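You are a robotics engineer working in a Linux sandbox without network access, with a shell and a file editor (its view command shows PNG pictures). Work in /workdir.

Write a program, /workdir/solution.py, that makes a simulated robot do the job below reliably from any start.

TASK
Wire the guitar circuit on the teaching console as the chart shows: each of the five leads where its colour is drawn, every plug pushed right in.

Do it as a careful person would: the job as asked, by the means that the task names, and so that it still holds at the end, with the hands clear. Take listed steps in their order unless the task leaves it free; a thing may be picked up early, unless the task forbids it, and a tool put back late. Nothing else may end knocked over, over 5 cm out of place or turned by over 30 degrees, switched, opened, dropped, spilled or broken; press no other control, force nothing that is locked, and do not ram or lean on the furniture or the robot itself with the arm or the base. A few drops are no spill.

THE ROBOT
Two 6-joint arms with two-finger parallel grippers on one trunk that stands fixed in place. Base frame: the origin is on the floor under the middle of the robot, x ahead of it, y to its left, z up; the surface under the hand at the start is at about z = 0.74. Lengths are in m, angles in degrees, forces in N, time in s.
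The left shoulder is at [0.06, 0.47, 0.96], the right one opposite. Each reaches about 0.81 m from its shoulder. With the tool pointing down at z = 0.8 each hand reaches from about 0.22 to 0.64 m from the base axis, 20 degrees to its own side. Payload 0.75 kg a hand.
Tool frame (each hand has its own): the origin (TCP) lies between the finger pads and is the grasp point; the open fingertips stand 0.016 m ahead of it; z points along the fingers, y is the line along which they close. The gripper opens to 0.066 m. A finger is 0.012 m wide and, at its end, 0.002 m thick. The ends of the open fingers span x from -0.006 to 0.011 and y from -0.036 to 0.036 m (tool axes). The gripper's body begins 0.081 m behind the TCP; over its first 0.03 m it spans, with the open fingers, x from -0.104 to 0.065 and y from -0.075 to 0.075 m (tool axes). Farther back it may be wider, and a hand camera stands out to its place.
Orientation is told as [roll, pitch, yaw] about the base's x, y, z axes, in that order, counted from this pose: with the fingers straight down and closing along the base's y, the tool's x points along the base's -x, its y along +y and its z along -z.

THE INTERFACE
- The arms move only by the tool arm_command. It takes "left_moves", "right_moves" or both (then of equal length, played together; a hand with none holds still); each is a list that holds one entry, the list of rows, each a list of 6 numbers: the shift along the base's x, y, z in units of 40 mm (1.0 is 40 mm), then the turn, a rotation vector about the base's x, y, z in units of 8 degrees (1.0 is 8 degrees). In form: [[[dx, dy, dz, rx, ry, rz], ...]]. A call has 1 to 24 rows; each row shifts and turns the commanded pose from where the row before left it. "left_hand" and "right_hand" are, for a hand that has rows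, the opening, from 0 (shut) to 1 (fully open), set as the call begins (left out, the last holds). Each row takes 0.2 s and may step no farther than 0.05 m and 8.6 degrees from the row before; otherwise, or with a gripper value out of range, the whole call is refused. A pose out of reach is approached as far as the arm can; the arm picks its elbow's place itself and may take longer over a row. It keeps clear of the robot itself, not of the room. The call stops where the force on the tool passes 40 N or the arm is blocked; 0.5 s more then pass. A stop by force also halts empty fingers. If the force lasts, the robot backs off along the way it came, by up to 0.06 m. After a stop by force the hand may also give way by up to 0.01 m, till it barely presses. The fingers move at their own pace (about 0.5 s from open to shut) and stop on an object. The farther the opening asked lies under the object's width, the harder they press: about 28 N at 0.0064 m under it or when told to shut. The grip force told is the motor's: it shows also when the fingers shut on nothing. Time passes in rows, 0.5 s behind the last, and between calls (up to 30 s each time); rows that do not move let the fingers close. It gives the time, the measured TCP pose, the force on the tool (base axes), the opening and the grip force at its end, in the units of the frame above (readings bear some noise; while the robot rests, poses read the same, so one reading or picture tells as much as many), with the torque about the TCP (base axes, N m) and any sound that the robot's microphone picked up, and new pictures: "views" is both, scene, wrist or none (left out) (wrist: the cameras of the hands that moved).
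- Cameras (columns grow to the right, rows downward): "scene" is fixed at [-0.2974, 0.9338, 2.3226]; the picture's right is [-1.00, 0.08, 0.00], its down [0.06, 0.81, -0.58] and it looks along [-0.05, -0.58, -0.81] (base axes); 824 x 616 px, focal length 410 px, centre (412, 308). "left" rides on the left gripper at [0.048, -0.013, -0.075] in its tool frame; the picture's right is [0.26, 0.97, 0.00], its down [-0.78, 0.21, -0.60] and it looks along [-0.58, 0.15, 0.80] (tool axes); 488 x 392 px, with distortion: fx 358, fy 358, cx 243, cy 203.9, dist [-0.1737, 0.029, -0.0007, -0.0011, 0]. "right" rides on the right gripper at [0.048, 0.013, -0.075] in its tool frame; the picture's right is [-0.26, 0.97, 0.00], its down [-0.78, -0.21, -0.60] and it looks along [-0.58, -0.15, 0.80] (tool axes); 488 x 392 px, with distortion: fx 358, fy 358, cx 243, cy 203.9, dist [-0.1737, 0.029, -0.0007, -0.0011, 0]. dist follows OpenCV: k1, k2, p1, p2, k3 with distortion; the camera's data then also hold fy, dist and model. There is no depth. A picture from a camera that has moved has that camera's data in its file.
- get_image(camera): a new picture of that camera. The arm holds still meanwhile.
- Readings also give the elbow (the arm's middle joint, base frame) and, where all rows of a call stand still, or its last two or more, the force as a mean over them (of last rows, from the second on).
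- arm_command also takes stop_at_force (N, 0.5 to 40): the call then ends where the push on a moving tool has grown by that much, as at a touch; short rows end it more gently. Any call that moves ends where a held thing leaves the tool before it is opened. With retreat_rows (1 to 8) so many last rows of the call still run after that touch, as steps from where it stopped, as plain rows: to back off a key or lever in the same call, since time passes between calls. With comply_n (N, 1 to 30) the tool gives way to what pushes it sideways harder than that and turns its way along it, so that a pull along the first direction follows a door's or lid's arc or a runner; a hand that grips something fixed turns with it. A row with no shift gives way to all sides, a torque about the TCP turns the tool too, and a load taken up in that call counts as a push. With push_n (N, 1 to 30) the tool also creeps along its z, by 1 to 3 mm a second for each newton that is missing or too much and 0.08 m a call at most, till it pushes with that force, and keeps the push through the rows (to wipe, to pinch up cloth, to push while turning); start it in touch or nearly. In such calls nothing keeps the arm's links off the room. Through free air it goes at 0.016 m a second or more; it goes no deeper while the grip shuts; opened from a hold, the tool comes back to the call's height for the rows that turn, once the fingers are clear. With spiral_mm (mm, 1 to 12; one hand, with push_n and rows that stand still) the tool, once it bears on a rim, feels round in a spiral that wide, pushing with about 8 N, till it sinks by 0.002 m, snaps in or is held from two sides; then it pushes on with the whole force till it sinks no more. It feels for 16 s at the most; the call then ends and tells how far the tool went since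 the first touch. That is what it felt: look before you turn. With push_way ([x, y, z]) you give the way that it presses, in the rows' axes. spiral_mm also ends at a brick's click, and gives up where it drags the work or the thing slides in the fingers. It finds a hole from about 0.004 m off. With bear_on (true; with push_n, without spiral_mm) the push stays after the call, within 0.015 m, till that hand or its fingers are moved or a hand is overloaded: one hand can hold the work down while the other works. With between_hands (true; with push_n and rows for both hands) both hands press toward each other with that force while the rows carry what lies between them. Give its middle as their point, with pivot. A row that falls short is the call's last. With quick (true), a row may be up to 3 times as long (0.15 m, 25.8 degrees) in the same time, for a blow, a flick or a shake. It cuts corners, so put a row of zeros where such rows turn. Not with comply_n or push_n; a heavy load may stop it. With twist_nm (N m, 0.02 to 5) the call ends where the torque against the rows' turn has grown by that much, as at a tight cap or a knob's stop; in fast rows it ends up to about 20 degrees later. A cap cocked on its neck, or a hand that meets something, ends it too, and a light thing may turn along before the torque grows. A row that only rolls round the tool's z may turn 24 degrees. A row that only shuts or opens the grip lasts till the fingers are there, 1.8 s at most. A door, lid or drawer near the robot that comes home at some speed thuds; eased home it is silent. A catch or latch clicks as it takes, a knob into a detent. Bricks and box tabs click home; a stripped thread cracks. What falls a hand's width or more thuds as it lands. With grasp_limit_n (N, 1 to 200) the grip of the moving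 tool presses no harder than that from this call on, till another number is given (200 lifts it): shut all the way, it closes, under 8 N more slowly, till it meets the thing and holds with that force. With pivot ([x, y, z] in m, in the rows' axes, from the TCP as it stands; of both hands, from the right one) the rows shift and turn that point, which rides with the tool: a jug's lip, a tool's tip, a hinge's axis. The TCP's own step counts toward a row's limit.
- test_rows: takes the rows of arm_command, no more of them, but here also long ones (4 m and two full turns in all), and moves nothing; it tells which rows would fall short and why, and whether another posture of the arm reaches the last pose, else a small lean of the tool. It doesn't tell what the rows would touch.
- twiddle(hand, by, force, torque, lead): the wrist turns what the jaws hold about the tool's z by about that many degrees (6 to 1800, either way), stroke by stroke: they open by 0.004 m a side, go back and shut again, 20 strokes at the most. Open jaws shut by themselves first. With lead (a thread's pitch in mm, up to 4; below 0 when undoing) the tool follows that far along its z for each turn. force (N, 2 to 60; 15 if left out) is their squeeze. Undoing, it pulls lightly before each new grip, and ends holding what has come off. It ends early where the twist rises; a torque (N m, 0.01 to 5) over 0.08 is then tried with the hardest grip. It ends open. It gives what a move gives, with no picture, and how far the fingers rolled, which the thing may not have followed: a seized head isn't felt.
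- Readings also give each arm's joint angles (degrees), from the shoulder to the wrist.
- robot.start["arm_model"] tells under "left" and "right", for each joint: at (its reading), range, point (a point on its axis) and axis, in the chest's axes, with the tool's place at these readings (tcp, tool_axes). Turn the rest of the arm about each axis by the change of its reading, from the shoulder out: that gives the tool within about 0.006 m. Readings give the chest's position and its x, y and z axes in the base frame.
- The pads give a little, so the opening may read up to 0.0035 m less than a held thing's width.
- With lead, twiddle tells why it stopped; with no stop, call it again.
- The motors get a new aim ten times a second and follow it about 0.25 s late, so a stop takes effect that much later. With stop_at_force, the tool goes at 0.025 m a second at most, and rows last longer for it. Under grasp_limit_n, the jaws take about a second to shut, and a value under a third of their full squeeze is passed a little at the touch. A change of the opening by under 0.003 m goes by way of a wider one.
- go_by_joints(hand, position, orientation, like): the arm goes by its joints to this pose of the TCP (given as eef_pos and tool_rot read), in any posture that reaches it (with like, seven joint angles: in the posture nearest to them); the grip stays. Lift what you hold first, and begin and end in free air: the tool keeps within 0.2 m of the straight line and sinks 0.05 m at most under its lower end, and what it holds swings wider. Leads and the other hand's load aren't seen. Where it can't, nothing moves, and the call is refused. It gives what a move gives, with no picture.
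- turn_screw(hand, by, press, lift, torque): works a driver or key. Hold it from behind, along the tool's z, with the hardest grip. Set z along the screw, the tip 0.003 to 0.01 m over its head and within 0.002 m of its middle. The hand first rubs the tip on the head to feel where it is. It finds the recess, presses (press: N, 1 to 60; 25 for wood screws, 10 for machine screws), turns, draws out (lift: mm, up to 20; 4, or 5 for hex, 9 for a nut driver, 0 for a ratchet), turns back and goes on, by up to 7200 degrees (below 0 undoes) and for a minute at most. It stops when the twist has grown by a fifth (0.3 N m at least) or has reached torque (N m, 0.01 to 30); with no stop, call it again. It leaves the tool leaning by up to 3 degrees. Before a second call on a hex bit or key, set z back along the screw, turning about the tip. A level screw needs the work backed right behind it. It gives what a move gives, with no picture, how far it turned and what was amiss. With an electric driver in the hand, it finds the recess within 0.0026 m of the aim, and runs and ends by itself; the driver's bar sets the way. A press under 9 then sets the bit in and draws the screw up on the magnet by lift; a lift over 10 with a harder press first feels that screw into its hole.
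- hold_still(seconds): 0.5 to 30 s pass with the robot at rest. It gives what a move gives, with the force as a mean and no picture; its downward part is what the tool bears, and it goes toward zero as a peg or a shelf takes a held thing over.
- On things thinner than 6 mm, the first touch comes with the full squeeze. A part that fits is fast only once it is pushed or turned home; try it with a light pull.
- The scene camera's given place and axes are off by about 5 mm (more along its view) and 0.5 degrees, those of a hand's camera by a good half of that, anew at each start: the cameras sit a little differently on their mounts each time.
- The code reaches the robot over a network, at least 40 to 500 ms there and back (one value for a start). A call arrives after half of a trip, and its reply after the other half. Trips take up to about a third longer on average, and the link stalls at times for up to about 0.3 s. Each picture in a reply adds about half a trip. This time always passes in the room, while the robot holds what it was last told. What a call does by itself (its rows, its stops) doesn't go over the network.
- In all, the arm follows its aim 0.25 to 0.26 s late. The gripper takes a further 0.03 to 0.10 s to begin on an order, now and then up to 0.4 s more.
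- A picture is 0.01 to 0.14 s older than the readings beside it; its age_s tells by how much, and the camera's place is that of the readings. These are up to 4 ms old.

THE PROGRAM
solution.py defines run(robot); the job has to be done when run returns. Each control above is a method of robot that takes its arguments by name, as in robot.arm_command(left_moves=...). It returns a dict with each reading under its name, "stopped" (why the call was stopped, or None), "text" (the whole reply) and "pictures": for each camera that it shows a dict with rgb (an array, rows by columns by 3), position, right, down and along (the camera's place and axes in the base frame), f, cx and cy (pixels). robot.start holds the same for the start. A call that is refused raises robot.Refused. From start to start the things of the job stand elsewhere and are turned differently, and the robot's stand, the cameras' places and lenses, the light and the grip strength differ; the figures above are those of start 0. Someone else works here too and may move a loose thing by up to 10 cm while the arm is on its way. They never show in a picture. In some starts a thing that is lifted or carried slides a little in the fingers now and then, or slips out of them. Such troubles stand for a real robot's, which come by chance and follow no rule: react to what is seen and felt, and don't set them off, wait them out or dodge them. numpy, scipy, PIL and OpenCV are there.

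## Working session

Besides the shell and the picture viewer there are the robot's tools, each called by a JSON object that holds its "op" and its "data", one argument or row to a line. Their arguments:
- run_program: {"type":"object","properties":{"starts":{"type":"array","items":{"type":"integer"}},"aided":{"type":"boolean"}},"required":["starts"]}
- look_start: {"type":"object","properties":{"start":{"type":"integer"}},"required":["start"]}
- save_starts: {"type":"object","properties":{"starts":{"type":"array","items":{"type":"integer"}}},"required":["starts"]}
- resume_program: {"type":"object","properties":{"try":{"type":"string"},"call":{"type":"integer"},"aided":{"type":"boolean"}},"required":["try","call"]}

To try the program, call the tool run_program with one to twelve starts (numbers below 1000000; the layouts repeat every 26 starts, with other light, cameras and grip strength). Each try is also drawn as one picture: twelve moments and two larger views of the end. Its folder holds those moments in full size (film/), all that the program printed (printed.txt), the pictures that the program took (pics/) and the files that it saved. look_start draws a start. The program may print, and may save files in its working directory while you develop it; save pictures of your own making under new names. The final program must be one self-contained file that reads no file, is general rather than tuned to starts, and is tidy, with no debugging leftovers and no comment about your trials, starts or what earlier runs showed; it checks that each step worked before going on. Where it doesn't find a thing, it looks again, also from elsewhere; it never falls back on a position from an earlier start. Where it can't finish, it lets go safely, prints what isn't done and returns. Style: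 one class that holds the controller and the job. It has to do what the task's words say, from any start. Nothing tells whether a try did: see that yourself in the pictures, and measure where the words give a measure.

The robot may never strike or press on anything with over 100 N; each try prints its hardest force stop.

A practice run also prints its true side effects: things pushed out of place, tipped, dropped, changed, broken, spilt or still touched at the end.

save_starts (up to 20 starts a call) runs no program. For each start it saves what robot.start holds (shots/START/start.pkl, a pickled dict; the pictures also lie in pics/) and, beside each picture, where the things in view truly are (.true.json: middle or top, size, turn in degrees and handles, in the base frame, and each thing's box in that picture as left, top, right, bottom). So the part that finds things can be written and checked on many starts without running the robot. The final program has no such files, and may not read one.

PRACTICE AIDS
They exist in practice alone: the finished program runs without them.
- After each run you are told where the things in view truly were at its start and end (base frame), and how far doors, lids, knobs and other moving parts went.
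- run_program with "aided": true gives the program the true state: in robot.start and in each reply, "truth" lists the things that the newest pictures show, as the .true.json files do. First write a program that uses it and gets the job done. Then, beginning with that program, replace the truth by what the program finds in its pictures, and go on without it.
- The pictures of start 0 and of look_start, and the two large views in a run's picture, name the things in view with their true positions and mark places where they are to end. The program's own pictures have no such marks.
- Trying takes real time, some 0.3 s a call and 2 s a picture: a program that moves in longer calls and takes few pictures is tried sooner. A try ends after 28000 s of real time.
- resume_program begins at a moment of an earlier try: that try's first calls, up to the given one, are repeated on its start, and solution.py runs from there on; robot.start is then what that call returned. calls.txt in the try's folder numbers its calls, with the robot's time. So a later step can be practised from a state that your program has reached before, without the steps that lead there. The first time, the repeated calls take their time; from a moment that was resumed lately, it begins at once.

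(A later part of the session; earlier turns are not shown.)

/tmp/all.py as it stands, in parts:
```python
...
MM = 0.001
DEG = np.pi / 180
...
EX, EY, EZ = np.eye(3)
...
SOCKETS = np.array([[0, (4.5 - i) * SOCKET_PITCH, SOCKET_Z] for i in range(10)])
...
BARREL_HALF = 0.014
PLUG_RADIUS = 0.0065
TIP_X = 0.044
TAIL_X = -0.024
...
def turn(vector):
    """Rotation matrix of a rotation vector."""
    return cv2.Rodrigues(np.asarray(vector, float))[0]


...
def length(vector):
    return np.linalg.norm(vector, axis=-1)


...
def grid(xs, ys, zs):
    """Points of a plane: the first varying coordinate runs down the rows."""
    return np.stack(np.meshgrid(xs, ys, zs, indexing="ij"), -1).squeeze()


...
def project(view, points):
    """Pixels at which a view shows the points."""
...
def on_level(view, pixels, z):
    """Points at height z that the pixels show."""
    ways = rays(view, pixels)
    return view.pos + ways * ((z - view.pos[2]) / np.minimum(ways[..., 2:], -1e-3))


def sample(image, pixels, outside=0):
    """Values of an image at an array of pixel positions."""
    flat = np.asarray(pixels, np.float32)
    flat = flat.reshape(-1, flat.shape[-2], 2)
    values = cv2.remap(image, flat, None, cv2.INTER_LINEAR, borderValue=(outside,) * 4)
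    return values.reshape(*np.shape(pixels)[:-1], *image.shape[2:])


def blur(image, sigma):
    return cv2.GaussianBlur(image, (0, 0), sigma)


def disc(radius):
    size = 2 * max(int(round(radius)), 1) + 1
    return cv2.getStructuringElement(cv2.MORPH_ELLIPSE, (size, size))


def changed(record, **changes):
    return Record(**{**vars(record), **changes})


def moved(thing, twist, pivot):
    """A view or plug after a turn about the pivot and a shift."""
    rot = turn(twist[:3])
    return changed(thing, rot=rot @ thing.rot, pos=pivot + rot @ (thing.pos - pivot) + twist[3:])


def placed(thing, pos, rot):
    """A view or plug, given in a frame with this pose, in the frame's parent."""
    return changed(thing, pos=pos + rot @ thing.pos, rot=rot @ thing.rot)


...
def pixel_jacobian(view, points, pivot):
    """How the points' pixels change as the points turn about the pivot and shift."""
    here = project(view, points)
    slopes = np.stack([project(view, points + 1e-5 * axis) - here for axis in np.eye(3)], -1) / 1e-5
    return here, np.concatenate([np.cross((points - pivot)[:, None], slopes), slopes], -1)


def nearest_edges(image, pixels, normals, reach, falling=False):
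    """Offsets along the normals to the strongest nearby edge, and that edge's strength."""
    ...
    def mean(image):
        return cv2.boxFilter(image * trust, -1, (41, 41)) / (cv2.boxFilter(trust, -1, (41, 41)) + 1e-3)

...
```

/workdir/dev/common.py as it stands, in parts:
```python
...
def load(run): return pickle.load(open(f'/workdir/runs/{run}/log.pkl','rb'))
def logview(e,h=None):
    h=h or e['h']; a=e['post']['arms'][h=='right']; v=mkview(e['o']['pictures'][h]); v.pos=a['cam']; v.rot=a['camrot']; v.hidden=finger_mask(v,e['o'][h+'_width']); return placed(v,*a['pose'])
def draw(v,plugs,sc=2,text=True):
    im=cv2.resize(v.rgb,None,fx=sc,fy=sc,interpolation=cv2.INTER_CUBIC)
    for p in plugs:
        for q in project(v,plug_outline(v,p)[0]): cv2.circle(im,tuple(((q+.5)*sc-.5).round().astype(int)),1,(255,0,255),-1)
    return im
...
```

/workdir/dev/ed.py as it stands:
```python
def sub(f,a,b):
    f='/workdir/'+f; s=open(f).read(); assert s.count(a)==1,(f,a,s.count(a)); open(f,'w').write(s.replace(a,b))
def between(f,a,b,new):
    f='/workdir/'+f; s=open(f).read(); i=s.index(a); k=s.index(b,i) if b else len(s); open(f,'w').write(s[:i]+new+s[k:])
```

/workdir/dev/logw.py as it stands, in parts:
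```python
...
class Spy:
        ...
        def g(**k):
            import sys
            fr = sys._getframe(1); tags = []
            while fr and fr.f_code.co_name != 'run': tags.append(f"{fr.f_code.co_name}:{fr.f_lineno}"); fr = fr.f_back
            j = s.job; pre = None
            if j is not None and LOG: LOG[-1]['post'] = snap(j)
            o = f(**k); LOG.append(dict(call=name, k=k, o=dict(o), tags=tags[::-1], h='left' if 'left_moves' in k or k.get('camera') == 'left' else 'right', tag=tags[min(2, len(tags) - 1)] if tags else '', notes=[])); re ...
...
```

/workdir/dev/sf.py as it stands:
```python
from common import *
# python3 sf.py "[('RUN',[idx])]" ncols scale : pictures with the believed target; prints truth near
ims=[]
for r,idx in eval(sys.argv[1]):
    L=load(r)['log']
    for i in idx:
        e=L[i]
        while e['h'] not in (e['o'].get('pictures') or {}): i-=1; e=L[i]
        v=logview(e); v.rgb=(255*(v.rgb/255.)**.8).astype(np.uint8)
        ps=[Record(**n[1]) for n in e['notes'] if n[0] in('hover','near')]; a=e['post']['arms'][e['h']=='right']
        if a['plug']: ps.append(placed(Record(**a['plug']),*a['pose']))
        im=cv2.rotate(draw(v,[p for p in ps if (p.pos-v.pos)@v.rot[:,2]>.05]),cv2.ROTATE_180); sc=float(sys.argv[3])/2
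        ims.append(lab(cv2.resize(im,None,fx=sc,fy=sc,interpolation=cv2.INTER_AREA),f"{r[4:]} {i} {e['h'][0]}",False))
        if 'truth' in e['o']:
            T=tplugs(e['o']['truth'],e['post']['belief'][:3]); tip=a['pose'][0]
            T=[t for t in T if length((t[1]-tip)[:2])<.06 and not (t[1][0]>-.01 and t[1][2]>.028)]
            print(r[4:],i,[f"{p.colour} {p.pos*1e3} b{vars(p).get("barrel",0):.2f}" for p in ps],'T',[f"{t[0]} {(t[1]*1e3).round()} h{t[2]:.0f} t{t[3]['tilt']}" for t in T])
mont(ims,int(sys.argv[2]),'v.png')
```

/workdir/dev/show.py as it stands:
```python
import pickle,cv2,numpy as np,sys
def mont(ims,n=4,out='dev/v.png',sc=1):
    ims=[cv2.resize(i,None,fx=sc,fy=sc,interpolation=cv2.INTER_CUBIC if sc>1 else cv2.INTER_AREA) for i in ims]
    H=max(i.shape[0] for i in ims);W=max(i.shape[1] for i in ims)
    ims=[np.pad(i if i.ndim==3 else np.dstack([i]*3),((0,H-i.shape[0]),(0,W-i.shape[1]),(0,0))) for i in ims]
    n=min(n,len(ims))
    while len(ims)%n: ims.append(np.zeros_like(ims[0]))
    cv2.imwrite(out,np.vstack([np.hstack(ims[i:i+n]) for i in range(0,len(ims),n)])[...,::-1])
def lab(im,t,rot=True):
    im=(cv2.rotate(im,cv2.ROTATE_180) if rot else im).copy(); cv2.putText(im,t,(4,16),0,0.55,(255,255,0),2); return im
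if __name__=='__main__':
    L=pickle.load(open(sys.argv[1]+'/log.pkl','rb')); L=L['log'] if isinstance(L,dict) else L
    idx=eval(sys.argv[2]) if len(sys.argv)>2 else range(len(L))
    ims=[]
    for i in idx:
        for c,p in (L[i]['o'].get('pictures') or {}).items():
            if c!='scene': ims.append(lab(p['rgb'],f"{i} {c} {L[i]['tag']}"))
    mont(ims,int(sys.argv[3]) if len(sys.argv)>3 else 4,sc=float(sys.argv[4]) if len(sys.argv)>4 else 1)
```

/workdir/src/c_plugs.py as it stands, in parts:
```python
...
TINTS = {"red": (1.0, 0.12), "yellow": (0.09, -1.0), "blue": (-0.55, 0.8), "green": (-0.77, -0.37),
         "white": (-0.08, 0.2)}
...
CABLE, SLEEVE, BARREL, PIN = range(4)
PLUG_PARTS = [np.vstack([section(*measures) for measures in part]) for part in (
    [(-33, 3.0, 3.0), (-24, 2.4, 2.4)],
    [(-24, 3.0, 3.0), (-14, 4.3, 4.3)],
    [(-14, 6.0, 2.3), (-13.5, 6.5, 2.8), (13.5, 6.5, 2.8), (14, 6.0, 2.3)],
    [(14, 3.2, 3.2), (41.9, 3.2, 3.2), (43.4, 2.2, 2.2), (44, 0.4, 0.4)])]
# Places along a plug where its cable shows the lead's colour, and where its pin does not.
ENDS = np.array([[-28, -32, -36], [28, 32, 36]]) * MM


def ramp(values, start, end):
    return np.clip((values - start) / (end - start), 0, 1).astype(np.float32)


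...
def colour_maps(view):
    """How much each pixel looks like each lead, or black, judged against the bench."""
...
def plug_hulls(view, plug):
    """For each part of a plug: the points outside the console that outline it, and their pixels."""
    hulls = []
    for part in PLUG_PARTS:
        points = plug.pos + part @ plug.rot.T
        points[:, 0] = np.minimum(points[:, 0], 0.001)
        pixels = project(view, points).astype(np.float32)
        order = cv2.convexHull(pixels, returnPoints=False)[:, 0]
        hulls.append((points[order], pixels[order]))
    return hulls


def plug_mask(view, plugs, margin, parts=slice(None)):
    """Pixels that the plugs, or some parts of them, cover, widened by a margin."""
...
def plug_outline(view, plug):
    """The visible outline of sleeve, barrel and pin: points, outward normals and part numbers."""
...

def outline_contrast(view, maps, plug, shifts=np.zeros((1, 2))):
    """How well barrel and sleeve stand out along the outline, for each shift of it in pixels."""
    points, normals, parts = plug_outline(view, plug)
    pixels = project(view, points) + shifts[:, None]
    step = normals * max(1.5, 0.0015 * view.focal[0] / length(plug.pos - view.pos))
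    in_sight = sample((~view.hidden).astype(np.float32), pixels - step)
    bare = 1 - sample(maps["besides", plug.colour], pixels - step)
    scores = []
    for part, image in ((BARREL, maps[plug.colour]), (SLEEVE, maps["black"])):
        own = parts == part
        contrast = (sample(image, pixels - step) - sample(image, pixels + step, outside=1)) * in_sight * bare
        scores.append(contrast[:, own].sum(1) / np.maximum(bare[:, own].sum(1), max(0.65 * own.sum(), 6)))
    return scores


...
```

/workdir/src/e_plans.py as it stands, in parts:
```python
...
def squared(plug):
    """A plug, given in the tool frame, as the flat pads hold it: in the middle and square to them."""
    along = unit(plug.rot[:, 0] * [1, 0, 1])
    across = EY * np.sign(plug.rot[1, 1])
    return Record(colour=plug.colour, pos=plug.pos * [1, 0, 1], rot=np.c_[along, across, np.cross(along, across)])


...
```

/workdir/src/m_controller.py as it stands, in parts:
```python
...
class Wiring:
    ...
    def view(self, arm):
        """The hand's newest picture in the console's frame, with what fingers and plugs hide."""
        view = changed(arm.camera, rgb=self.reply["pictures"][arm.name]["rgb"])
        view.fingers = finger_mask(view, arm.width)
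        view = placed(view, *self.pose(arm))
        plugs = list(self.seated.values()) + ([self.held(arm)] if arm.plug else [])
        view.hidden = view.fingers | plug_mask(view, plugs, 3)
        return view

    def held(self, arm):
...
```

```bash
cd /workdir/dev; python3 lg.py 023_start1 "list(range(368,420))+list(range(452,470))" | cut -c1-200 | sed 's/plug_in\///; s/approach\///'
```

```text
368 r pick/travel [-5. -3.  3.] 39.6    | hover white [ -68.99 -168.21    6.53] r[ -1.83   1.25 -56.35] b0.55 s0.69 ; landing 0.0 0.0 True
369 r take/pick [-5. -1.  1.] 0.0    | 
370 r take/pick [-6. -2.  7.] 0.0    | 
371 r take/pick [ 2. -0.  3.] 24.0    | near white [ -67.35 -167.77    6.72] r[  1.87  -1.27 -54.37] b0.59 s0.72
372 r take/pick [-4. -1.  3.] 24.0    | 
373 r take/pick [-5. -1.  5.] 24.0    | grasp [-0.6  0.4 -0.2]
374 r pick/close_on [-2. -2.  3.] 13.2   T[ 429. -331.  748.] 136 86 | 
375 r pick/lift [ 5.  3. -5.] 13.2   T[ 396. -304.  755.] 136 86 | 
376 r pick/lift [ 0. -0. -5.] 13.2   T[ 394. -301.  800.] 136 86 | held white [ 4.34 -0.14  8.75] r[ -1.1  -11.93   1.36] b0.52 s0.86 True
377 r bring_tip [ 5.  2. -4.] 13.2   T[ 401. -407.  800.] 179 90 | 
378 r bring_tip [-5. -1.  2.] 13.2   T[ 413. -408.  781.] 179 89 | held white [ 4.62 -0.02  8.2 ] r[ -1.19 -11.81   1.47] b0.52 s0.84 True ; tip [-42.5  -0.6   8.5] [0.2 0.7 0. ]
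379 r bring_tip [-5.  0.  2.] 13.2   T[ 431. -407.  776.] 180 90 | held white [4.36 0.01 8.04] r[ -1.2  -13.21   1.11] b0.52 s0.84 True ; tip [-23.8   0.2   5.3] [-0.3 -1.4  0.5]
380 r bring_tip [-6.  1.  2.] 13.2   T[ 440. -409.  773.] 178 89 | held white [4.08 0.08 8.01] r[ -2.05 -14.4    1.06] b0.54 s0.90 True ; tip [-15.3  -0.7   2. ] [ 0.6 -1.3  0.6]
381 r bring_tip [-6. -1.  2.] 13.2   T[ 448. -408.  771.] 177 87 | held white [4.17 0.05 8.12] r[ -2.29 -14.09   1.2 ] b0.61 s0.88 True ; tip [-7.3 -0.6 -0.6] [ 0.3  0.3 -0.2]
382 r enter [-6. -1.  2.] 13.2   T[ 448. -407.  771.] 177 87 | enter [-6.5 -0.1 -0.5] [ 0.3  0.3 -0.1] 0.0
383 r enter [-5. -1.  3.] 13.2   T[ 450. -407.  771.] 177 87 | enter [-5.2  0.5 -0.5] [ 0.3  0.4 -0.2] 0.0
384 r enter [-7. -2.  1.] 13.2   T[ 452. -406.  772.] 177 87 | enter [-3.3  1.2 -0. ] [ 0.3  0.3 -0.1] 0.0
385 r enter [-6. -1.  2.] 13.2   T[ 453. -406.  772.] 177 87 | enter [-2.1  1.3 -0.1] [0.3 0.3 0. ] 0.0
386 r enter [-6. -1.  1.] 13.2   T[ 454. -408.  771.] 177 87 | enter [-1.4 -0.2 -0.7] [0.2 0.5 0. ] 0.0
387 r enter [-5. -1.  1.] 13.2   T[ 455. -408.  772.] 177 87 | enter [ 0.3 -0.2 -0.2] [0.3 0.4 0. ] 0.0
388 r enter [-5. -0.  1.] 13.2   T[ 456. -407.  772.] 177 87 | enter [ 1.  -0.1  0.5] [0.3 0.4 0. ] 0.5
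389 r enter [-8. -2.  5.] 13.2   T[ 457. -407.  772.] 177 87 | enter [ 2.1  0.  -0.4] [ 0.2  0.5 -0.1] 0.5
390 r enter [-12.  -1.   5.] 13.2   T[ 457. -407.  772.] 177 87 | enter [ 2.4  0.1 -0.6] [ 0.2  0.8 -0.1] 1.5
391 r enter [-15.  -1.   7.] 13.1   T[ 457. -407.  771.] 177 87 | enter [ 2.5 -0.1 -1. ] [ 0.2  1.  -0.2] 2.5
392 r enter [-17.  -1.   7.] 13.1   T[ 457. -407.  771.] 178 88 | enter [ 2.9 -0.4 -1.9] [ 0.1  1.3 -0.2] 3.8
393 r enter [-19.  -1.   7.] 13.1   T[ 458. -407.  770.] 179 89 | enter [ 2.8 -0.2 -3.1] [-0.   1.8 -0.2] 5.5
394 r take/plug_in [ 4.  0. -2.] 13.1   T[ 454. -408.  767.] 181 91 | 
395 r bring_tip [ 7.  1. -4.] 13.1   T[ 432. -407.  777.] 183 93 | held white [ 4.72 -0.11  8.59] r[ -1.64 -16.9    0.72] b0.49 s0.92 True ; tip [-23.4   0.6   6.6] [-0.4 -3.1  0.4]
396 r bring_tip [-6. -1.  2.] 13.1   T[ 438. -407.  772.] 179 90 | held white [ 4.97 -0.01  8.08] r[ -2.53 -16.89   0.98] b0.60 s0.90 True ; tip [-17.4   0.8  -0.5] [ 0.7  0.1 -0.1]
397 r bring_tip [-6. -1.  2.] 13.1   T[ 447. -408.  771.] 179 90 | held white [4.9  0.14 7.23] r[ -2.49 -18.74   0.68] b0.59 s0.89 True ; tip [-8.5  0.2  1.2] [-0.  -1.5  0.3]
398 r enter [-6. -1.  2.] 13.1   T[ 448. -408.  771.] 179 90 | enter [-7.6 -0.6  0.8] [-0.1 -1.4  0.1] 0.0
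399 r enter [-5. -1.  1.] 13.1   T[ 450. -408.  770.] 179 90 | enter [-5.4 -0.4  0.3] [-0.1 -1.5  0.2] 0.0
400 r enter [-7. -1.  2.] 13.1   T[ 451. -408.  770.] 179 90 | enter [-4.4 -0.3 -0.3] [-0.1 -1.5  0.2] 0.0
401 r enter [-5. -0.  2.] 13.1   T[ 453. -408.  770.] 179 90 | enter [-2.1  0.1  0.2] [-0.1 -1.5  0.3] 0.0
402 r enter [-6. -0.  1.] 13.1   T[ 454. -408.  770.] 179 90 | enter [-1.5  0.1  0. ] [-0.1 -1.5  0.3] 0.0
403 r enter [-6. -1.  1.] 13.1   T[ 456. -408.  769.] 179 90 | enter [ 0.3  0.2 -0.6] [-0.1 -1.4  0.2] 0.0
404 r enter [-8. -1.  2.] 13.1   T[ 457. -408.  770.] 179 89 | enter [ 1.   0.2 -0.5] [-0.2 -1.3  0.2] 0.5
405 r enter [-10.   0.   3.] 13.1   T[ 457. -408.  770.] 179 89 | enter [ 1.2  0.2 -0.5] [-0.2 -1.   0.4] 1.5
406 r enter [-12.  -0.   3.] 13.1   T[ 457. -408.  770.] 179 89 | enter [ 1.4  0.1 -0.5] [-0.2 -0.9  0.3] 2.5
407 r enter [-16.   0.   6.] 13.1   T[ 457. -408.  770.] 179 89 | enter [ 1.5  0.  -0.4] [-0.2 -0.7  0.3] 3.6
408 r enter [-16.  -0.   6.] 13.1   T[ 457. -408.  770.] 179 90 | enter [ 1.7 -0.  -1. ] [-0.3 -0.5  0.3] 4.7
409 r enter [-18.   0.   6.] 13.1   T[ 457. -408.  769.] 180 91 | enter [ 2.1 -0.3 -2.1] [-0.4 -0.1  0.3] 5.2
410 r take/plug_in [ 5.  1. -3.] 13.1   T[ 453. -409.  766.] 182 93 | 
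411 r bring_tip [ 7.  1. -4.] 13.1   T[ 433. -408.  774.] 182 93 | held white [ 5.29 -0.01  7.98] r[ -2.27 -20.66   0.72] b0.53 s0.90 True ; tip [-23.   -0.5   5.4] [-0.3 -2.4 -0.1]
412 r bring_tip [-6. -0.  1.] 13.1   T[ 439. -407.  769.] 180 90 | held white [5.37 0.06 7.78] r[ -3.06 -20.67   0.94] b0.61 s0.89 True ; tip [-17.2   0.5  -1.1] [0.7 0.3 0.1]
413 r bring_tip [-6. -1.  1.] 13.1   T[ 447. -408.  770.] 180 90 | held white [5.28 0.09 7.79] r[ -3.05 -21.12   0.86] b0.63 s0.88 True ; tip [-8.6 -0.6 -0. ] [ 0.1 -0.3 -0. ]
414 r enter [-6. -1.  2.] 13.1   T[ 449. -408.  770.] 180 90 | enter [-6.5 -0.4 -0.2] [ 0.1 -0.4 -0. ] 0.0
415 r enter [-6. -2.  2.] 13.1   T[ 450. -408.  770.] 180 90 | enter [-5.4 -0.2  0.1] [ 0.1 -0.4 -0. ] 0.0
416 r enter [-6. -1.  1.] 13.1   T[ 452. -407.  770.] 180 90 | enter [-3.6  0.1 -0.1] [-0.  -0.4 -0.1] 0.0
417 r enter [-5. -1.  2.] 13.1   T[ 453. -407.  771.] 180 90 | enter [-2.4  0.4  0.8] [-0.  -0.4  0. ] 0.0
418 r enter [-6. -0.  1.] 13.1   T[ 455. -407.  770.] 180 90 | enter [-1.2  0.7  0.1] [-0.  -0.4  0.1] 0.0
419 r enter [-7. -0.  2.] 13.1   T[ 457. -407.  770.] 180 90 | enter [ 1.   0.7 -0.5] [-0.  -0.4  0.1] 0.0
452 r push_home [-15.  -1.   0.] 13.1   T[ 479. -408.  772.] 180 90 | push [23.9  0.2 -0.1] [-0.1  0.3  0.2] False
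453 r push_home [-16.  -0.   1.] 13.1   T[ 482. -407.  772.] 180 90 | push [26.5 -0.1 -0.2] [ 0.1 -0.2  0.1] False
454 r push_home [-21.  -1.   2.] 13.1   T[ 482. -408.  772.] 180 90 | push [26.6 -0.  -0.3] [ 0.  -0.1  0.2] False
455 r push_home [-25.  -2.   0.] 13.2   T[ 482. -408.  772.] 180 89 | push [26.6  0.1 -0.4] [-0.3  0.5  0.9] False
456 r push_home [-30.  -3.   3.] 13.1   T[ 482. -408.  772.] 180 89 | push [26.6  0.2 -0.5] [-0.4  0.7  1.1] False
457 r push_home [-32.  -1.   2.] 13.1   T[ 482. -408.  772.] 180 89 | push [26.7  0.1 -0.5] [-0.4  0.7  1.1] False
458 r push_home [-24.  -0.   5.] 13.1   T[ 482. -408.  772.] 180 89 | push [26.7  0.1 -0.6] [-0.4  0.8  1.1] False
459 r push_home [-28.  -0.   6.] 13.1   T[ 482. -408.  772.] 180 89 | push [26.8  0.  -0.7] [-0.3  0.7  1. ] False
460 r push_home [-28.  -1.   5.] 13.1   T[ 482. -408.  772.] 180 89 | push [26.7 -0.1 -0.6] [-0.3  0.7  0.7] False
461 r push_home [-29.  -1.   4.] 13.1   T[ 482. -408.  772.] 180 89 | push [26.6 -0.2 -0.6] [-0.4  0.7  0.4] False
462 r push_home [-26.  -1.   4.] 13.1   T[ 481. -408.  772.] 180 89 | push [26.6 -0.3 -0.7] [-0.3  0.6  0.1] False
463 r push_home [-33.  -1.  -1.] 13.1   T[ 481. -408.  772.] 180 89 | push [26.5 -0.3 -0.6] [-0.2  0.6  0.1] False
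464 r take/plug_in [-12.   0.   8.] 13.1   T[ 481. -408.  772.] 180 89 | 
465 r push_home/let_go [-2.  0. -1.] 23.0    | 
466 r push_home/let_go [ 0.  0. -6.] 23.0    | socket 9 4.4
467 r inspect/travel [ 5.  1. -3.] 39.9    | socket 9 4.4
468 r work/inspect [-5. -0.  3.] 23.9    | 
469 r work/inspect [-6. -1.  3.] 23.9    | 
```

```bash
cd /workdir/dev; cat > ps.py <<'E'
from common import *
for r in sys.argv[1:]:
    L=load(r)['log']; out=[]; cur=[]; tries=0
    for i,e in enumerate(L):
        if any(n[0]=='step' for n in e['notes']): tries=0
        if any(n[0]=='enter' for n in e['notes']) and not any(n[0]=='enter' for n in L[i-1]['notes']): tries+=1
        n=[n for n in e['notes'] if n[0]=='push']
        if n: cur.append((length(np.array(e['o'][e['h']+'_force'])),n[0][3],bool(e['o']['stopped'])))
        elif cur:
            k=next((k for k,c in enumerate(cur) if c[1]),None)
            out.append(f"{e['h'][0]}{tries}/{len(cur)}/"+(f"{max(c[0] for c in cur[max(k-3,0):max(k,1)]):.0f}" if k is not None else f"NO@{i}")+'!'*sum(c[2] for c in cur)); cur=[]
    print(r,' '.join(out))
E
python3 ps.py 023_start0 023_start1 023_start5 023_start15 023_start21 023_start23; python3 lg.py 023_start15 "list(range(428,460))" | cut -c1-200 | sed 's/plug_in\///; s/approach\///';  python3 sf.py "[('023_start15',[428,431,437,440,441,460]),('023_start1',[376,381,397,413])]" 5 .8 >/dev/null
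```

```text
023_start0 l1/18/23 r1/17/21 r1/17/17 r1/17/21 r1/18/18 r1/10/NO@373 l1/17/19 l1/18/19 l1/18/24 l1/18/21 r1/19/21
023_start1 l1/18/21 l1/19/22 r1/18/19 r1/18/21 r1/20/23 r1/20/25 r1/19/29 r4/22/NO@464 r4/7/16 r1/19/24 r1/18/20
023_start5 l1/19/24 l1/17/23 r1/19/25 r1/20/23 r1/17/20 r1/19/22 r1/19/25 l1/17/23 r1/17/22
023_start15 l1/17/20 l1/18/18 r1/19/21 r1/17/21 r1/18/21 r1/19/23 r1/17/19 l1/17/20 r1/17/16
023_start21 r2/17/23 r1/18/22 l1/18/21 l1/18/23 l1/18/20 r1/17/18 r1/18/17 r1/17/17 r1/19/23 l0/10/NO@611
023_start23 l1/17/24 l1/17/27 r1/18/22 r1/17/19 l1/17/19 r1/16/17 r1/17/20 l1/18/21 r1/18/21 l1/17/23
428 r pick/travel [-6. -5.  0.] 40.1    | hover blue [-57.5  -43.73   6.41] r[  0.17   0.07 -32.5 ] b0.90 s0.69 ; landing -24.0 0.0 True
429 r take/pick [-3. -4.  2.] 0.0    | 
430 r take/pick [-6. -5.  2.] 0.0    | 
431 r take/pick [-7. -6.  2.] 20.3    | near blue [-55.56 -45.58   5.26] r[ -0.38  -0.1  -32.34] b0.88 s0.58
432 r take/pick [-5. -3.  3.] 20.3    | 
433 r take/pick [-2. -2.  2.] 20.2    | 
434 r take/pick [-15.  -1.   8.] 20.2    | grasp [-8.3  8.4  2.3]
435 r pick/close_on [-12.  -2.   6.] 11.9   T[ 494. -209.  747.] -32 90 | 
436 r pick/lift [ 7.  5. -5.] 11.9   T[ 464. -193.  750.] -33 91 | 
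437 r pick/lift [ 1.  1. -4.] 11.9   T[ 454. -186.  799.] -33 90 | held blue [-5.79 -0.59 17.62] r[ 1.47 -9.15 -0.44] b0.92 s0.83 True
438 r bring_tip [ 6.  5. -4.] 11.9   T[ 451. -294.  803.] 0 91 | 
439 r bring_tip [-7. -3.  2.] 11.9   T[ 459. -300.  783.] 0 88 | held blue [-5.7  -0.65 17.52] r[ 0.83 -9.52  0.1 ] b0.94 s0.83 True ; tip [-44.1  -2.5   9.3] [0.8 0.5 0.1]
440 r bring_tip [-6. -2.  2.] 11.9   T[ 480. -298.  779.] 0 89 | held blue [-5.8  -0.67 18.09] r[ 0.74 -9.05  0.04] b0.98 s0.84 True ; tip [-23.6  -0.5   4.2] [-0.1  0.5  0.2]
441 r bring_tip [-7. -2.  2.] 11.9   T[ 488. -297.  774.] -1 89 | held blue [-5.78 -0.69 18.1 ] r[ 0.89 -8.98 -0.01] b0.99 s0.84 True ; tip [-15.7   0.4   0.2] [-0.2  0.2 -0.3]
442 r bring_tip [-6. -1.  1.] 11.9   T[ 495. -298.  773.] -1 89 | held blue [-3.34 -0.73 17.16] r[ 2.58 -1.93  0.6 ] b0.89 s0.83 True ; tip [-11.6  -2.2  -6.4] [-1.4  7.1 -1.6]
443 r enter [-6. -2. -0.] 11.9   T[ 495. -298.  774.] -1 89 | enter [-10.9  -2.4  -6.1] [-1.5  7.4 -1.9] 0.0
444 r enter [-5. -1.  0.] 11.9   T[ 495. -297.  775.] -1 89 | enter [-10.7  -0.9  -4.9] [-1.6  7.7 -1.6] 0.0
445 r enter [-4. -0. -3.] 11.9   T[ 495. -297.  775.] -1 89 | enter [-11.1  -0.6  -5. ] [-1.6  8.  -1.6] 0.0
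446 r enter [-2. -0. -4.] 11.9   T[ 494. -297.  775.] -1 88 | enter [-12.1  -0.9  -5.2] [-1.7  8.3 -1.6] 0.0
447 r enter [-2. -1. -3.] 11.9   T[ 494. -298.  776.] -1 88 | enter [-12.   -1.6  -4.6] [-1.9  8.6 -1.8] 0.0
448 r enter [-2. -0. -4.] 11.9   T[ 495. -297.  778.] -1 88 | enter [-11.2  -1.8  -2.2] [-2.1  8.7 -1.8] 0.0
449 r enter [-1. -1. -5.] 11.9   T[ 497. -296.  780.] -1 88 | enter [-9.7 -0.  -0.2] [-2.1  8.5 -1.8] 0.0
450 r enter [-2. -2. -4.] 11.9   T[ 498. -295.  782.] -1 88 | enter [-8.6  0.6  0.9] [-2.   8.4 -1.8] 0.0
451 r enter [-4. -1. -4.] 11.9   T[ 501. -294.  784.] -1 88 | enter [-5.9  1.9  3.3] [-1.8  8.1 -1.8] 0.0
452 r enter [-3. -0. -1.] 11.9   T[ 501. -294.  784.] -1 88 | enter [-5.3  2.3  3.8] [-1.8  8.  -1.7] 0.0
453 r enter [-1.  2. -1.] 11.9   T[ 503. -294.  785.] -1 89 | enter [-2.9  1.5  4.9] [-1.5  7.6 -1.7] 0.0
454 r enter [-1.  1.  0.] 11.9   T[ 505. -294.  786.] 0 89 | enter [-0.8  1.6  6.1] [-1.2  7.1 -1.6] 0.0
455 r take/plug_in [ 6.  3. -3.] 11.9   T[ 494. -296.  777.] -1 89 | 
456 r bring_tip [ 5.  3. -4.] 11.9   T[ 483. -298.  780.] 1 97 | held blue [-2.53 -0.56 16.68] r[1.35 0.85 1.07] b0.87 s0.86 True ; tip [-24.1  -0.5   3.2] [0.8 2.6 0.2]
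457 r bring_tip [-6. -2.  4.] 11.9   T[ 489. -297.  772.] 1 99 | held blue [-2.85 -0.51 16.61] r[ 0.5  -0.52  1.42] b0.91 s0.84 True ; tip [-17.6   0.3  -2.1] [ 1.1 -1.   0.1]
458 r bring_tip [-6. -2.  2.] 11.9   T[ 497. -297.  776.] 1 98 | held blue [-2.6  -0.64 17.02] r[2.05 1.35 0.95] b0.89 s0.87 True ; tip [-9.2 -0.3 -1.4] [-1.7  1.7 -0.3]
459 r enter [-6. -2.  2.] 11.9   T[ 499. -297.  777.] 1 98 | enter [-7.6  0.3 -0.3] [-1.7  1.7 -0.2] 0.0
```

View /workdir/dev/v.png

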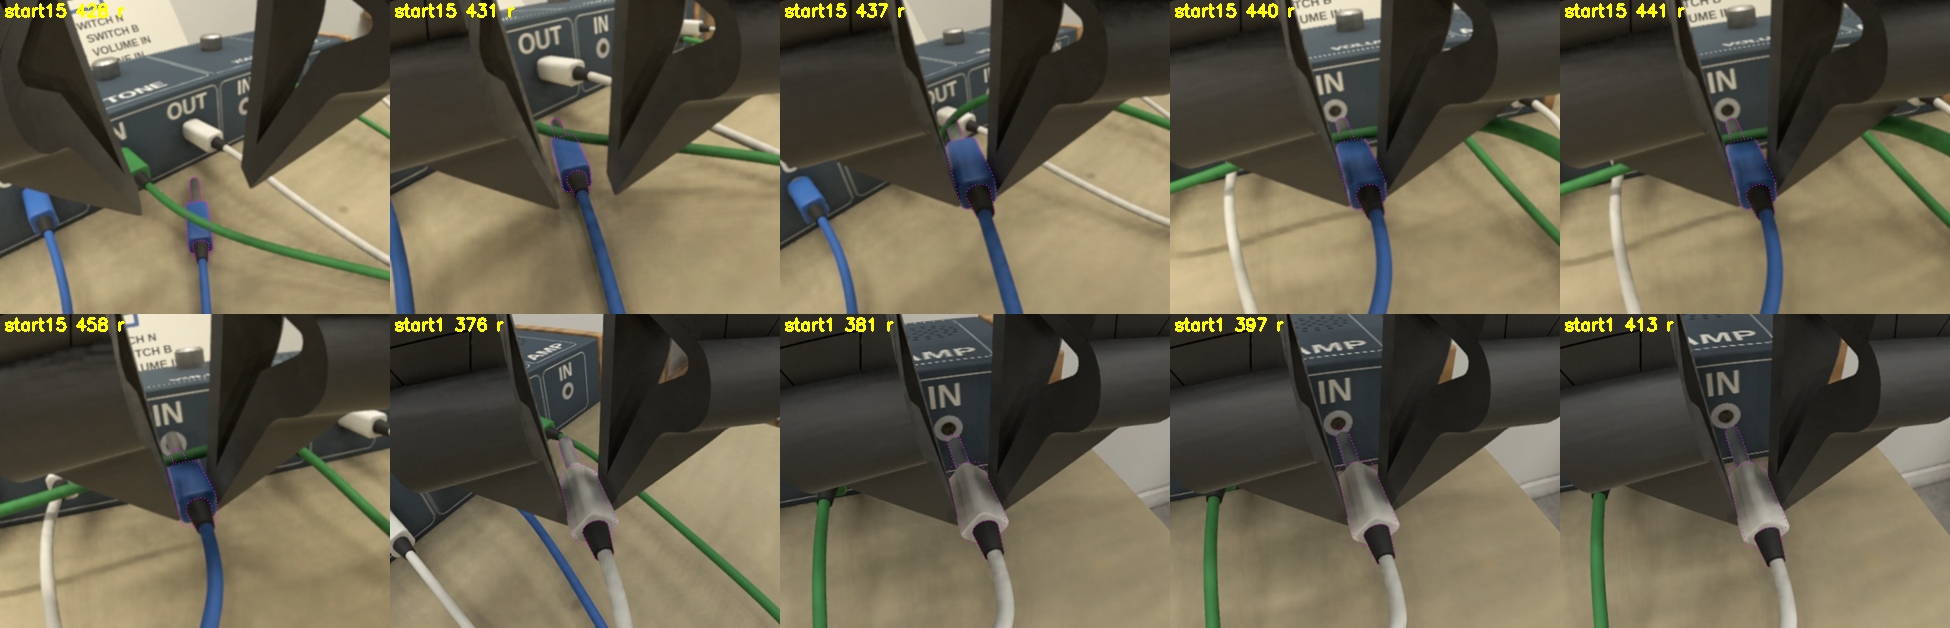

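```bash
cd /workdir; cp -r src dev/src_023; cd dev; cat > /tmp/e.py <<'E'
import sys; sys.path.insert(0,'/workdir/dev')
from ed import *
f='src/c_plugs.py'
sub(f,'''    hulls = []
    for part in PLUG_PARTS:
        points = plug.pos + part @ plug.rot.T
''','''    hulls, rot = [], plug.rot @ turn(plug.spin * EX)
    for part in PLUG_PARTS:
        points = plug.pos + part @ rot.T
''')
between(f,'def outline_contrast',None,'''def outline_contrast(view, plug, shifts=np.zeros((1, 2))):
    """How well barrel and sleeve stand out along the outline, for each shift of it in pixels."""
    points, normals, parts = plug_outline(view, plug)
    pixels = project(view, points) + shifts[:, None]
    step = normals * max(1.5, 0.0015 * view.focal[0] / length(plug.pos - view.pos))
    in_sight = sample((~view.hidden).astype(np.float32), pixels - step)
    bare = 1 - sample(view.maps["besides", plug.colour], pixels - step)
    scores = []
    for part, image in ((BARREL, view.maps[plug.colour]), (SLEEVE, view.maps["black"])):
        own = parts == part
        contrast = (sample(image, pixels - step) - sample(image, pixels + step, outside=1)) * in_sight * bare
        scores.append(contrast[:, own].sum(1) / np.maximum(bare[:, own].sum(1), max(0.65 * own.sum(), 6)))
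    return scores


def likeness(view, plug, shifts=np.zeros((1, 2))):
    """How much the picture looks like the plug; a barrel on its flat is likelier than one on edge."""
    barrel, sleeve = outline_contrast(view, plug, shifts)
    return barrel + 0.7 * sleeve - 0.08 * bool(plug.spin)


def search_plug(view, trials, reach):
    """The trial plug that fits best when shifted by up to reach, with that shift in pixels."""
    reach = reach * view.focal[0] / length(trials[0].pos - view.pos)
    shifts = np.array(list(product(np.linspace(-reach, reach, 15), repeat=2)))
    scores = np.array([likeness(view, trial, shifts) for trial in trials])
    best, shift = np.unravel_index(scores.argmax(), scores.shape)
    return trials[best], shifts[shift]


def plug_edges(view, plug, reach):
    """For a plug's outline: how it moves with the plug, how far off the edges lie, and how surely."""
    points, normals, parts = plug_outline(view, plug)
    pixels, slopes = pixel_jacobian(view, points, plug.pos)
    reach = max(reach * view.focal[0] / length(plug.pos - view.pos), 2)
    offsets, trust = np.zeros((2, len(points)))
    for part, name, least in ((BARREL, plug.colour, 0.1), (SLEEVE, "black", 0.1), (PIN, "rgb", 14)):
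        own = parts == part
        if own.any():
            offsets[own], strength = nearest_edges(view.maps[name], pixels[own], normals[own], reach,
                                                   falling=part != PIN)
            trust[own] = ramp(strength, 0.5 * least, 1.5 * least)
    trust *= sample((~view.hidden).astype(np.float32), pixels + normals * offsets[:, None]) > 0.99
    return np.einsum("ni,nij->nj", normals, slopes), offsets, trust, np.full(len(points), reach)


def fit_plug(views, guess, spread):
    """The plug moved onto its edges in the pictures; spread tells how it may turn and shift."""
    twist, prior = np.zeros(6), np.linalg.inv(spread)
    for reach in np.array([2.5, 2, 1.5, 1, 0.7, 0.7]) * MM:
        edges = [plug_edges(view, moved(guess, twist, guess.pos), reach) for view in views]
        (rows, offsets, trust, reaches), step = map(np.concatenate, zip(*edges)), np.zeros(6)
        for _ in range(4):
            weights = trust / (1 + ((offsets - rows @ step) * 3 / reaches) ** 2) / 1.2 ** 2
            step = np.linalg.solve(rows.T * weights @ rows + prior, rows.T * weights @ offsets - prior @ twist)
        twist += step
    plug = moved(guess, twist, guess.pos)
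    plug.barrel, plug.sleeve = np.max([outline_contrast(view, plug) for view in views], axis=0)[:, 0]
    ends = project(views[0], plug.pos + ENDS[..., None] * plug.rot[:, 0])
    cable, pin = sample(views[0].maps[plug.colour], ends).mean(1)
    plug.score = plug.barrel + plug.sleeve + 0.5 * (cable - pin)
    return plug


def own_spread(rot, degrees, millimetres):
    """Spread of a twist whose sizes are given about and along a thing's own axes."""
    axes = np.kron(np.eye(2), rot)
    return axes @ np.diag(np.r_[np.multiply(degrees, DEG), np.multiply(millimetres, MM)] ** 2) @ axes.T


def lying_plug(colour, x, y, heading):
    return Record(colour=colour, pos=np.array([x, y, PLUG_RADIUS]), rot=turn(heading * EZ), spin=0.0)


def heading_of(plug):
    return np.arctan2(plug.rot[1, 0], plug.rot[0, 0])


def socketed_plug(colour, socket, roll=0.0, short=0.0):
    return Record(colour=colour, pos=SOCKETS[socket] - (BARREL_HALF + short) * EX, rot=turn(roll * EX), spin=0.0)


def tip_of(plug):
    return plug.pos + TIP_X * plug.rot[:, 0]


def points_along(plug, start=TAIL_X, end=TIP_X):
    return plug.pos + np.outer(np.linspace(start, end, 12), plug.rot[:, 0])


def variants(plug, pitches=(0,), swings=(0,), spins=(None,)):
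    """The plug pitched, swung and with its barrel spun by any of these degrees."""
    return [changed(plug, rot=plug.rot @ turn(np.array([0, pitch, swing]) * DEG),
                    spin=plug.spin if spin is None else spin * DEG)
            for pitch, swing, spin in product(pitches, swings, spins)]


def loose_plugs(view, colours):
    """The plugs of these colours that lie on the bench."""
    points = grid(np.arange(-0.44, 0, 0.0015), np.arange(-0.55, 0.55, 0.0015), PLUG_RADIUS)
    pixels = project(view, points)
    usable = (sample((~view.hidden).astype(np.float32), pixels) * (points[..., 0] < -0.004)
              * (length(points - view.pos) < min(0.62, 4.5 * view.pos[2])))
    found = []
    for colour in colours:
        tinted = sample(view.maps[colour], pixels)
        filled = blur(cv2.blur(tinted * usable.astype(np.float32), (9, 9)) - cv2.blur(tinted, (31, 31)), 2)
        peaks = np.argwhere((filled > 0.24) & (filled == ndimage.maximum_filter(filled, 13)))
        for row, col in sorted(peaks, key=lambda peak: -filled[tuple(peak)])[:12]:
            trials = variants(lying_plug(colour, *points[row, col, :2], 0), swings=range(0, 360, 20))
            plug, shift = search_plug(view, trials, 0.008)
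            place = on_level(view, project(view, plug.pos) + shift, PLUG_RADIUS)[:2]
            for plug in variants(lying_plug(colour, *place, heading_of(plug)), swings=(0, 180)):
                plug = fit_plug([view], plug, own_spread(plug.rot, (3, 1, 15), (4, 4, 0.3)))
                if plug.barrel > 0.42 and plug.sleeve > 0.2:
                    found.append(plug)
    return distinct(found)


def distinct(plugs):
    """The plugs, best seen first, less those that are only a second sighting of another."""
    kept = []
    for plug in sorted(plugs, key=lambda plug: -plug.score):
        if all(length(plug.pos - other.pos) > (0.017 if other.colour == plug.colour else 0.008)
               for other in kept):
            kept.append(plug)
    return kept


def closely_seen(views, plug):
    """A loose plug found again in close views from both sides; it may be propped up on cables."""
    stages = [(np.linspace(-24, 24, 25), np.arange(0, 21, 4), dict(swings=range(-24, 25, 12))),
              (np.linspace(-4, 4, 9), (-2, 0, 2), dict(pitches=(-12, 0, 12), swings=(-5, 0, 5), spins=SPINS))]
    for sides, ups, ways in stages:
        shifts, trials = grid(sides, sides, ups).reshape(-1, 3) * MM, variants(plug, **ways)
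        places = plug.pos + shifts
        scores = np.array([sum(likeness(view, trial, project(view, places) - project(view, plug.pos))
                               for view in views) - 0.5 * abs(trial.rot[2, 0]) for trial in trials])
        scores -= 8 * np.abs(places[:, 2] - PLUG_RADIUS) + 4 * length(shifts)
        best, place = np.unravel_index(scores.argmax(), scores.shape)
        plug = changed(trials[best], pos=places[place])
    plug = fit_plug(views, plug, own_spread(plug.rot, (3, 4, 5), (2, 2, 2)))
    return plug if plug.pos[2] > PLUG_RADIUS + 0.003 else settled(plug)


def settled(plug):
    """The plug laid flat on the bench."""
    return changed(plug, pos=np.r_[plug.pos[:2], PLUG_RADIUS], rot=turn(heading_of(plug) * EZ))


def refound(view, trials, reach, spread):
    """The best of the trial plugs, found again after it has shifted by up to reach."""
    plug, shift = search_plug(view, trials, reach)
    slopes = pixel_jacobian(view, plug.pos[None], plug.pos)[1][0, :, 3:]
    gain = spread[3:, 3:] @ slopes.T @ np.linalg.inv(slopes @ spread[3:, 3:] @ slopes.T + np.eye(2))
    return fit_plug([view], changed(plug, pos=plug.pos + gain @ shift), spread)


def plug_in_socket(view, colour, socket):
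    """The plug of this colour that sticks in a socket, however far; None if there is none."""
    trials = [socketed_plug(colour, socket, roll * DEG, short * MM)
              for roll in (-30, 0, 30) for short in range(0, 25, 2)]
    start = max(trials, key=lambda trial: likeness(view, trial)[0])
    plug = fit_plug([view], start, own_spread(start.rot, (10, 1.5, 1), (3, 0.7, 0.7)))
    return plug if plug.barrel + 0.2 * plug.sleeve > 0.5 else None


def in_plain_sight(view, plug):
    pixels = project(view, points_along(plug, TAIL_X, BARREL_HALF))
    return sample((~view.hidden).astype(np.float32), pixels).min() > 0.99 and length(plug.pos - view.pos) < 0.55


def cable_finder(views, plug):
    """A function that tells how surely points lie in a lead, this plug itself left out."""
    tail, images = changed(plug, pos=plug.pos - 0.012 * plug.rot[:, 0]), []
    for view in views:
        own = {"white": plug_mask(view, [plug], 3, slice(PIN, None)), plug.colour: plug_mask(view, [plug, tail], 4)}
        leads = np.max([np.where(own.get(colour, False), 0, view.maps[colour]) for colour in TINTS], axis=0)
        images.append(np.maximum(cv2.dilate(leads, disc(3)), view.fingers))
    return lambda points: np.min([sample(image, project(view, points), outside=0.3)
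                                  for view, image in zip(views, images)], axis=0)


def snagged(view, plug):
    """How surely another lead is seen lying across a held plug."""
    across = np.array([-1.2, 0, 1.2])[:, None, None] * MM * plug.rot[:, 1]
    axis = np.linspace(plug.pos + TAIL_X * plug.rot[:, 0], tip_of(plug) - 0.003 * plug.rot[:, 0], 40)
    return sample(view.maps["besides", plug.colour], project(view, axis + across)).min(0).max()
''')
sub(f,'''ENDS = np.array([[-28, -32, -36], [28, 32, 36]]) * MM
''','''ENDS = np.array([[-28, -32, -36], [28, 32, 36]]) * MM
# The degrees by which a barrel may be spun off its flats.
SPINS = (0, -22, 22, 45)
''')
f='src/e_plans.py'
sub(f,'return Record(colour=plug.colour, pos=plug.pos * [1, 0, 1], rot=np.c_[along, across, np.cross(along, across)])','return changed(plug, pos=plug.pos * [1, 0, 1], rot=np.c_[along, across, np.cross(along, across)])')
sub('src/m_controller.py','''        view.hidden = view.fingers | plug_mask(view, plugs, 3)
''','''        view.hidden = view.fingers | plug_mask(view, plugs, 3)
        view.maps = colour_maps(view)
''')
E
python3 /tmp/e.py
cat >> common.py <<'E'
def R_(d): return Record(**{'spin':0.0,**(d if isinstance(d,dict) else vars(d))})
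def fullview(e,seated=True):
    v=logview(e); v.fingers=v.hidden; a=e['post']['arms'][e['h']=='right']
    ps=[R_(p) for p in e['post']['seated'].values()]*seated+([placed(R_(a['plug']),*a['pose'])] if a['plug'] else [])
    v.hidden=v.fingers|plug_mask(v,ps,3); v.maps=colour_maps(v); return v
E
sed -i 's/for q in project(v,plug_outline(v,p)\[0\])/for q in project(v,plug_outline(v,R_(p))[0])/' common.py
cat > t7.py <<'E'
from common import *
# held pictures: spin and snag
for r in sys.argv[1:]:
    L=load(r)['log']; sn=[]; 
    for i,e in enumerate(L):
        n=[n for n in e['notes'] if n[0]=='held']
        if not n: continue
        a=e['post']['arms'][e['h']=='right']; v=fullview(e); v.hidden=np.zeros_like(v.hidden)
        old=placed(R_(n[0][1]),*a['pose']); g=placed(squared(R_(n[0][1])),*a['pose'])
        s=snagged(v,old); sn.append((round(float(s),2),i,old.colour))
        if 'lift' not in str(e['tags']): continue
        p=refound(v,variants(g,range(-12,13,3),spins=SPINS),.009,own_spread(g.rot,(2,4,.7),(3,.3,2)))
        if p.spin or length(tip_of(p)-tip_of(old))>.002: print(r,i,p.colour,'w',e['o'][e['h']+'_width'],'spin',p.spin/DEG,f'b{old.barrel:.2f}->{p.barrel:.2f} s{old.sleeve:.2f}->{p.sleeve:.2f}',(tip_of(p)-tip_of(old))*1e3)
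    print(r,len(sn),[x for x in sn if x[0]>.25])
E
python3 t7.py 023_start1 023_start15 023_start21 023_start0 023_start5 023_start23
```

```text
023_start1 552 red w 0.0116 spin 0.0 b0.40->0.61 s0.40->0.35 [ 3.7  -0.3   6.92]
023_start1 60 [(0.58, 18, 'yellow'), (0.74, 20, 'yellow'), (0.38, 21, 'yellow'), (0.38, 22, 'yellow'), (0.36, 23, 'yellow'), (0.96, 66, 'yellow'), (0.33, 68, 'yellow'), (0.92, 160, 'blue'), (0.7, 162, 'blue'), (0.55, 163, 'blue'), (0.28, 164, 'blue'), (1.0, 208, 'green'), (0.81, 210, 'green'), (0.58, 211, 'green'), (0.32, 212, 'green'), (1.0, 260, 'green'), (0.81, 262, 'green'), (0.36, 263, 'green'), (1.0, 310, 'blue'), (0.57, 312, 'blue'), (0.3, 314, 'blue'), (0.92, 500, 'red'), (0.46, 502, 'red'), (0.91, 582, 'red'), (0.65, 584, 'red'), (0.34, 585, 'red'), (0.36, 586, 'red')]
023_start15 65 [(0.53, 17, 'yellow'), (0.9, 19, 'yellow'), (0.34, 20, 'yellow'), (0.54, 21, 'yellow'), (0.75, 22, 'yellow'), (0.92, 63, 'yellow'), (0.62, 65, 'yellow'), (0.99, 110, 'green'), (0.79, 112, 'green'), (0.52, 113, 'green'), (0.34, 114, 'green'), (0.94, 165, 'green'), (0.54, 167, 'green'), (1.0, 214, 'blue'), (0.62, 216, 'blue'), (0.69, 217, 'blue'), (0.43, 218, 'blue'), (0.6, 219, 'blue'), (0.7, 362, 'red'), (0.52, 364, 'red'), (0.76, 437, 'blue'), (1.0, 439, 'blue'), (1.0, 440, 'blue'), (1.0, 441, 'blue'), (1.0, 442, 'blue'), (1.0, 456, 'blue'), (1.0, 457, 'blue'), (1.0, 458, 'blue'), (1.0, 474, 'blue'), (1.0, 475, 'blue'), (1.0, 476, 'blue'), (1.0, 495, 'blue'), (1.0, 496, 'blue'), (1.0, 497, 'blue'), (1.0, 516, 'blue'), (1.0, 517, 'blue'), (1.0, 518, 'blue'), (1.0, 542, 'blue'), (1.0, 543, 'blue'), (1.0, 544, 'blue'), (1.0, 702, 'blue'), (0.77, 704, 'blue'), (0.62, 705, 'blue'), (0.73, 706, 'blue'), (0.74, 707, 'blue')]
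023_start21 48 [(0.78, 17, 'green'), (0.5, 19, 'green'), (0.41, 35, 'green'), (0.27, 36, 'green'), (0.92, 77, 'green'), (0.68, 79, 'green'), (0.51, 124, 'yellow'), (0.39, 126, 'yellow'), (0.49, 172, 'yellow'), (0.55, 221, 'red'), (0.81, 366, 'blue'), (0.76, 368, 'blue'), (0.34, 369, 'blue'), (0.31, 370, 'blue'), (0.38, 371, 'blue'), (0.95, 449, 'red'), (0.58, 451, 'red'), (0.3, 452, 'red'), (0.55, 453, 'red'), (0.78, 454, 'red')]
023_start0 69 [(0.82, 17, 'yellow'), (0.96, 19, 'yellow'), (0.76, 20, 'yellow'), (0.53, 21, 'yellow'), (0.9, 65, 'yellow'), (0.76, 67, 'yellow'), (0.39, 68, 'yellow'), (0.79, 69, 'yellow'), (0.82, 70, 'yellow'), (0.99, 97, 'yellow'), (1.0, 175, 'green'), (0.71, 177, 'green'), (0.62, 178, 'green'), (0.55, 179, 'green'), (0.5, 180, 'green'), (1.0, 273, 'blue'), (0.63, 275, 'blue'), (0.62, 276, 'blue'), (0.62, 277, 'blue'), (0.57, 278, 'blue'), (0.91, 322, 'green'), (0.77, 324, 'green'), (0.52, 325, 'green'), (1.0, 326, 'green'), (0.98, 327, 'green'), (0.91, 347, 'green'), (0.61, 386, 'yellow'), (0.6, 388, 'yellow'), (0.31, 389, 'yellow'), (0.39, 390, 'yellow'), (0.35, 391, 'yellow'), (1.0, 431, 'blue'), (0.93, 433, 'blue'), (1.0, 451, 'blue'), (0.57, 453, 'blue'), (0.48, 454, 'blue'), (0.51, 455, 'blue'), (0.4, 456, 'blue'), (0.84, 515, 'red'), (0.51, 517, 'red'), (0.37, 518, 'red'), (0.95, 563, 'red'), (0.68, 565, 'red'), (0.57, 566, 'red'), (0.49, 567, 'red'), (0.99, 706, 'yellow'), (0.64, 708, 'yellow'), (0.36, 709, 'yellow'), (0.35, 710, 'yellow'), (0.42, 711, 'yellow'), (0.95, 784, 'green'), (0.78, 786, 'green'), (0.53, 787, 'green'), (0.63, 788, 'green'), (0.48, 789, 'green')]
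023_start5 45 [(0.71, 17, 'yellow'), (0.91, 19, 'yellow'), (0.47, 20, 'yellow'), (1.0, 63, 'yellow'), (0.6, 65, 'yellow'), (0.41, 68, 'yellow'), (0.91, 109, 'green'), (0.75, 111, 'green'), (0.52, 112, 'green'), (0.39, 113, 'green'), (1.0, 155, 'green'), (0.72, 157, 'green'), (0.47, 158, 'green'), (0.41, 159, 'green'), (1.0, 250, 'blue'), (0.84, 252, 'blue'), (0.29, 253, 'blue'), (0.29, 254, 'blue'), (0.36, 255, 'blue'), (0.97, 299, 'blue'), (0.77, 301, 'blue'), (0.33, 302, 'blue'), (0.32, 303, 'blue'), (0.33, 304, 'blue'), (1.0, 383, 'red'), (0.6, 385, 'red'), (0.28, 386, 'red')]
023_start23 50 [(0.74, 18, 'yellow'), (0.62, 20, 'yellow'), (0.3, 21, 'yellow'), (0.82, 63, 'yellow'), (0.55, 65, 'yellow'), (0.5, 66, 'yellow'), (0.37, 67, 'yellow'), (1.0, 111, 'green'), (0.87, 113, 'green'), (0.63, 114, 'green'), (0.41, 115, 'green'), (0.31, 116, 'green'), (0.95, 158, 'green'), (0.76, 160, 'green'), (0.51, 161, 'green'), (0.5, 162, 'green'), (0.33, 163, 'green'), (1.0, 213, 'blue'), (0.99, 215, 'blue'), (0.65, 216, 'blue'), (0.72, 217, 'blue'), (0.63, 218, 'blue'), (0.9, 351, 'red'), (0.6, 353, 'red'), (0.4, 354, 'red'), (0.38, 355, 'red'), (0.38, 356, 'red'), (0.92, 400, 'blue'), (0.92, 402, 'blue'), (0.56, 403, 'blue'), (0.53, 404, 'blue'), (0.56, 405, 'blue'), (0.83, 450, 'red'), (0.68, 452, 'red'), (0.52, 453, 'red'), (0.44, 454, 'red'), (0.5, 455, 'red')]
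```

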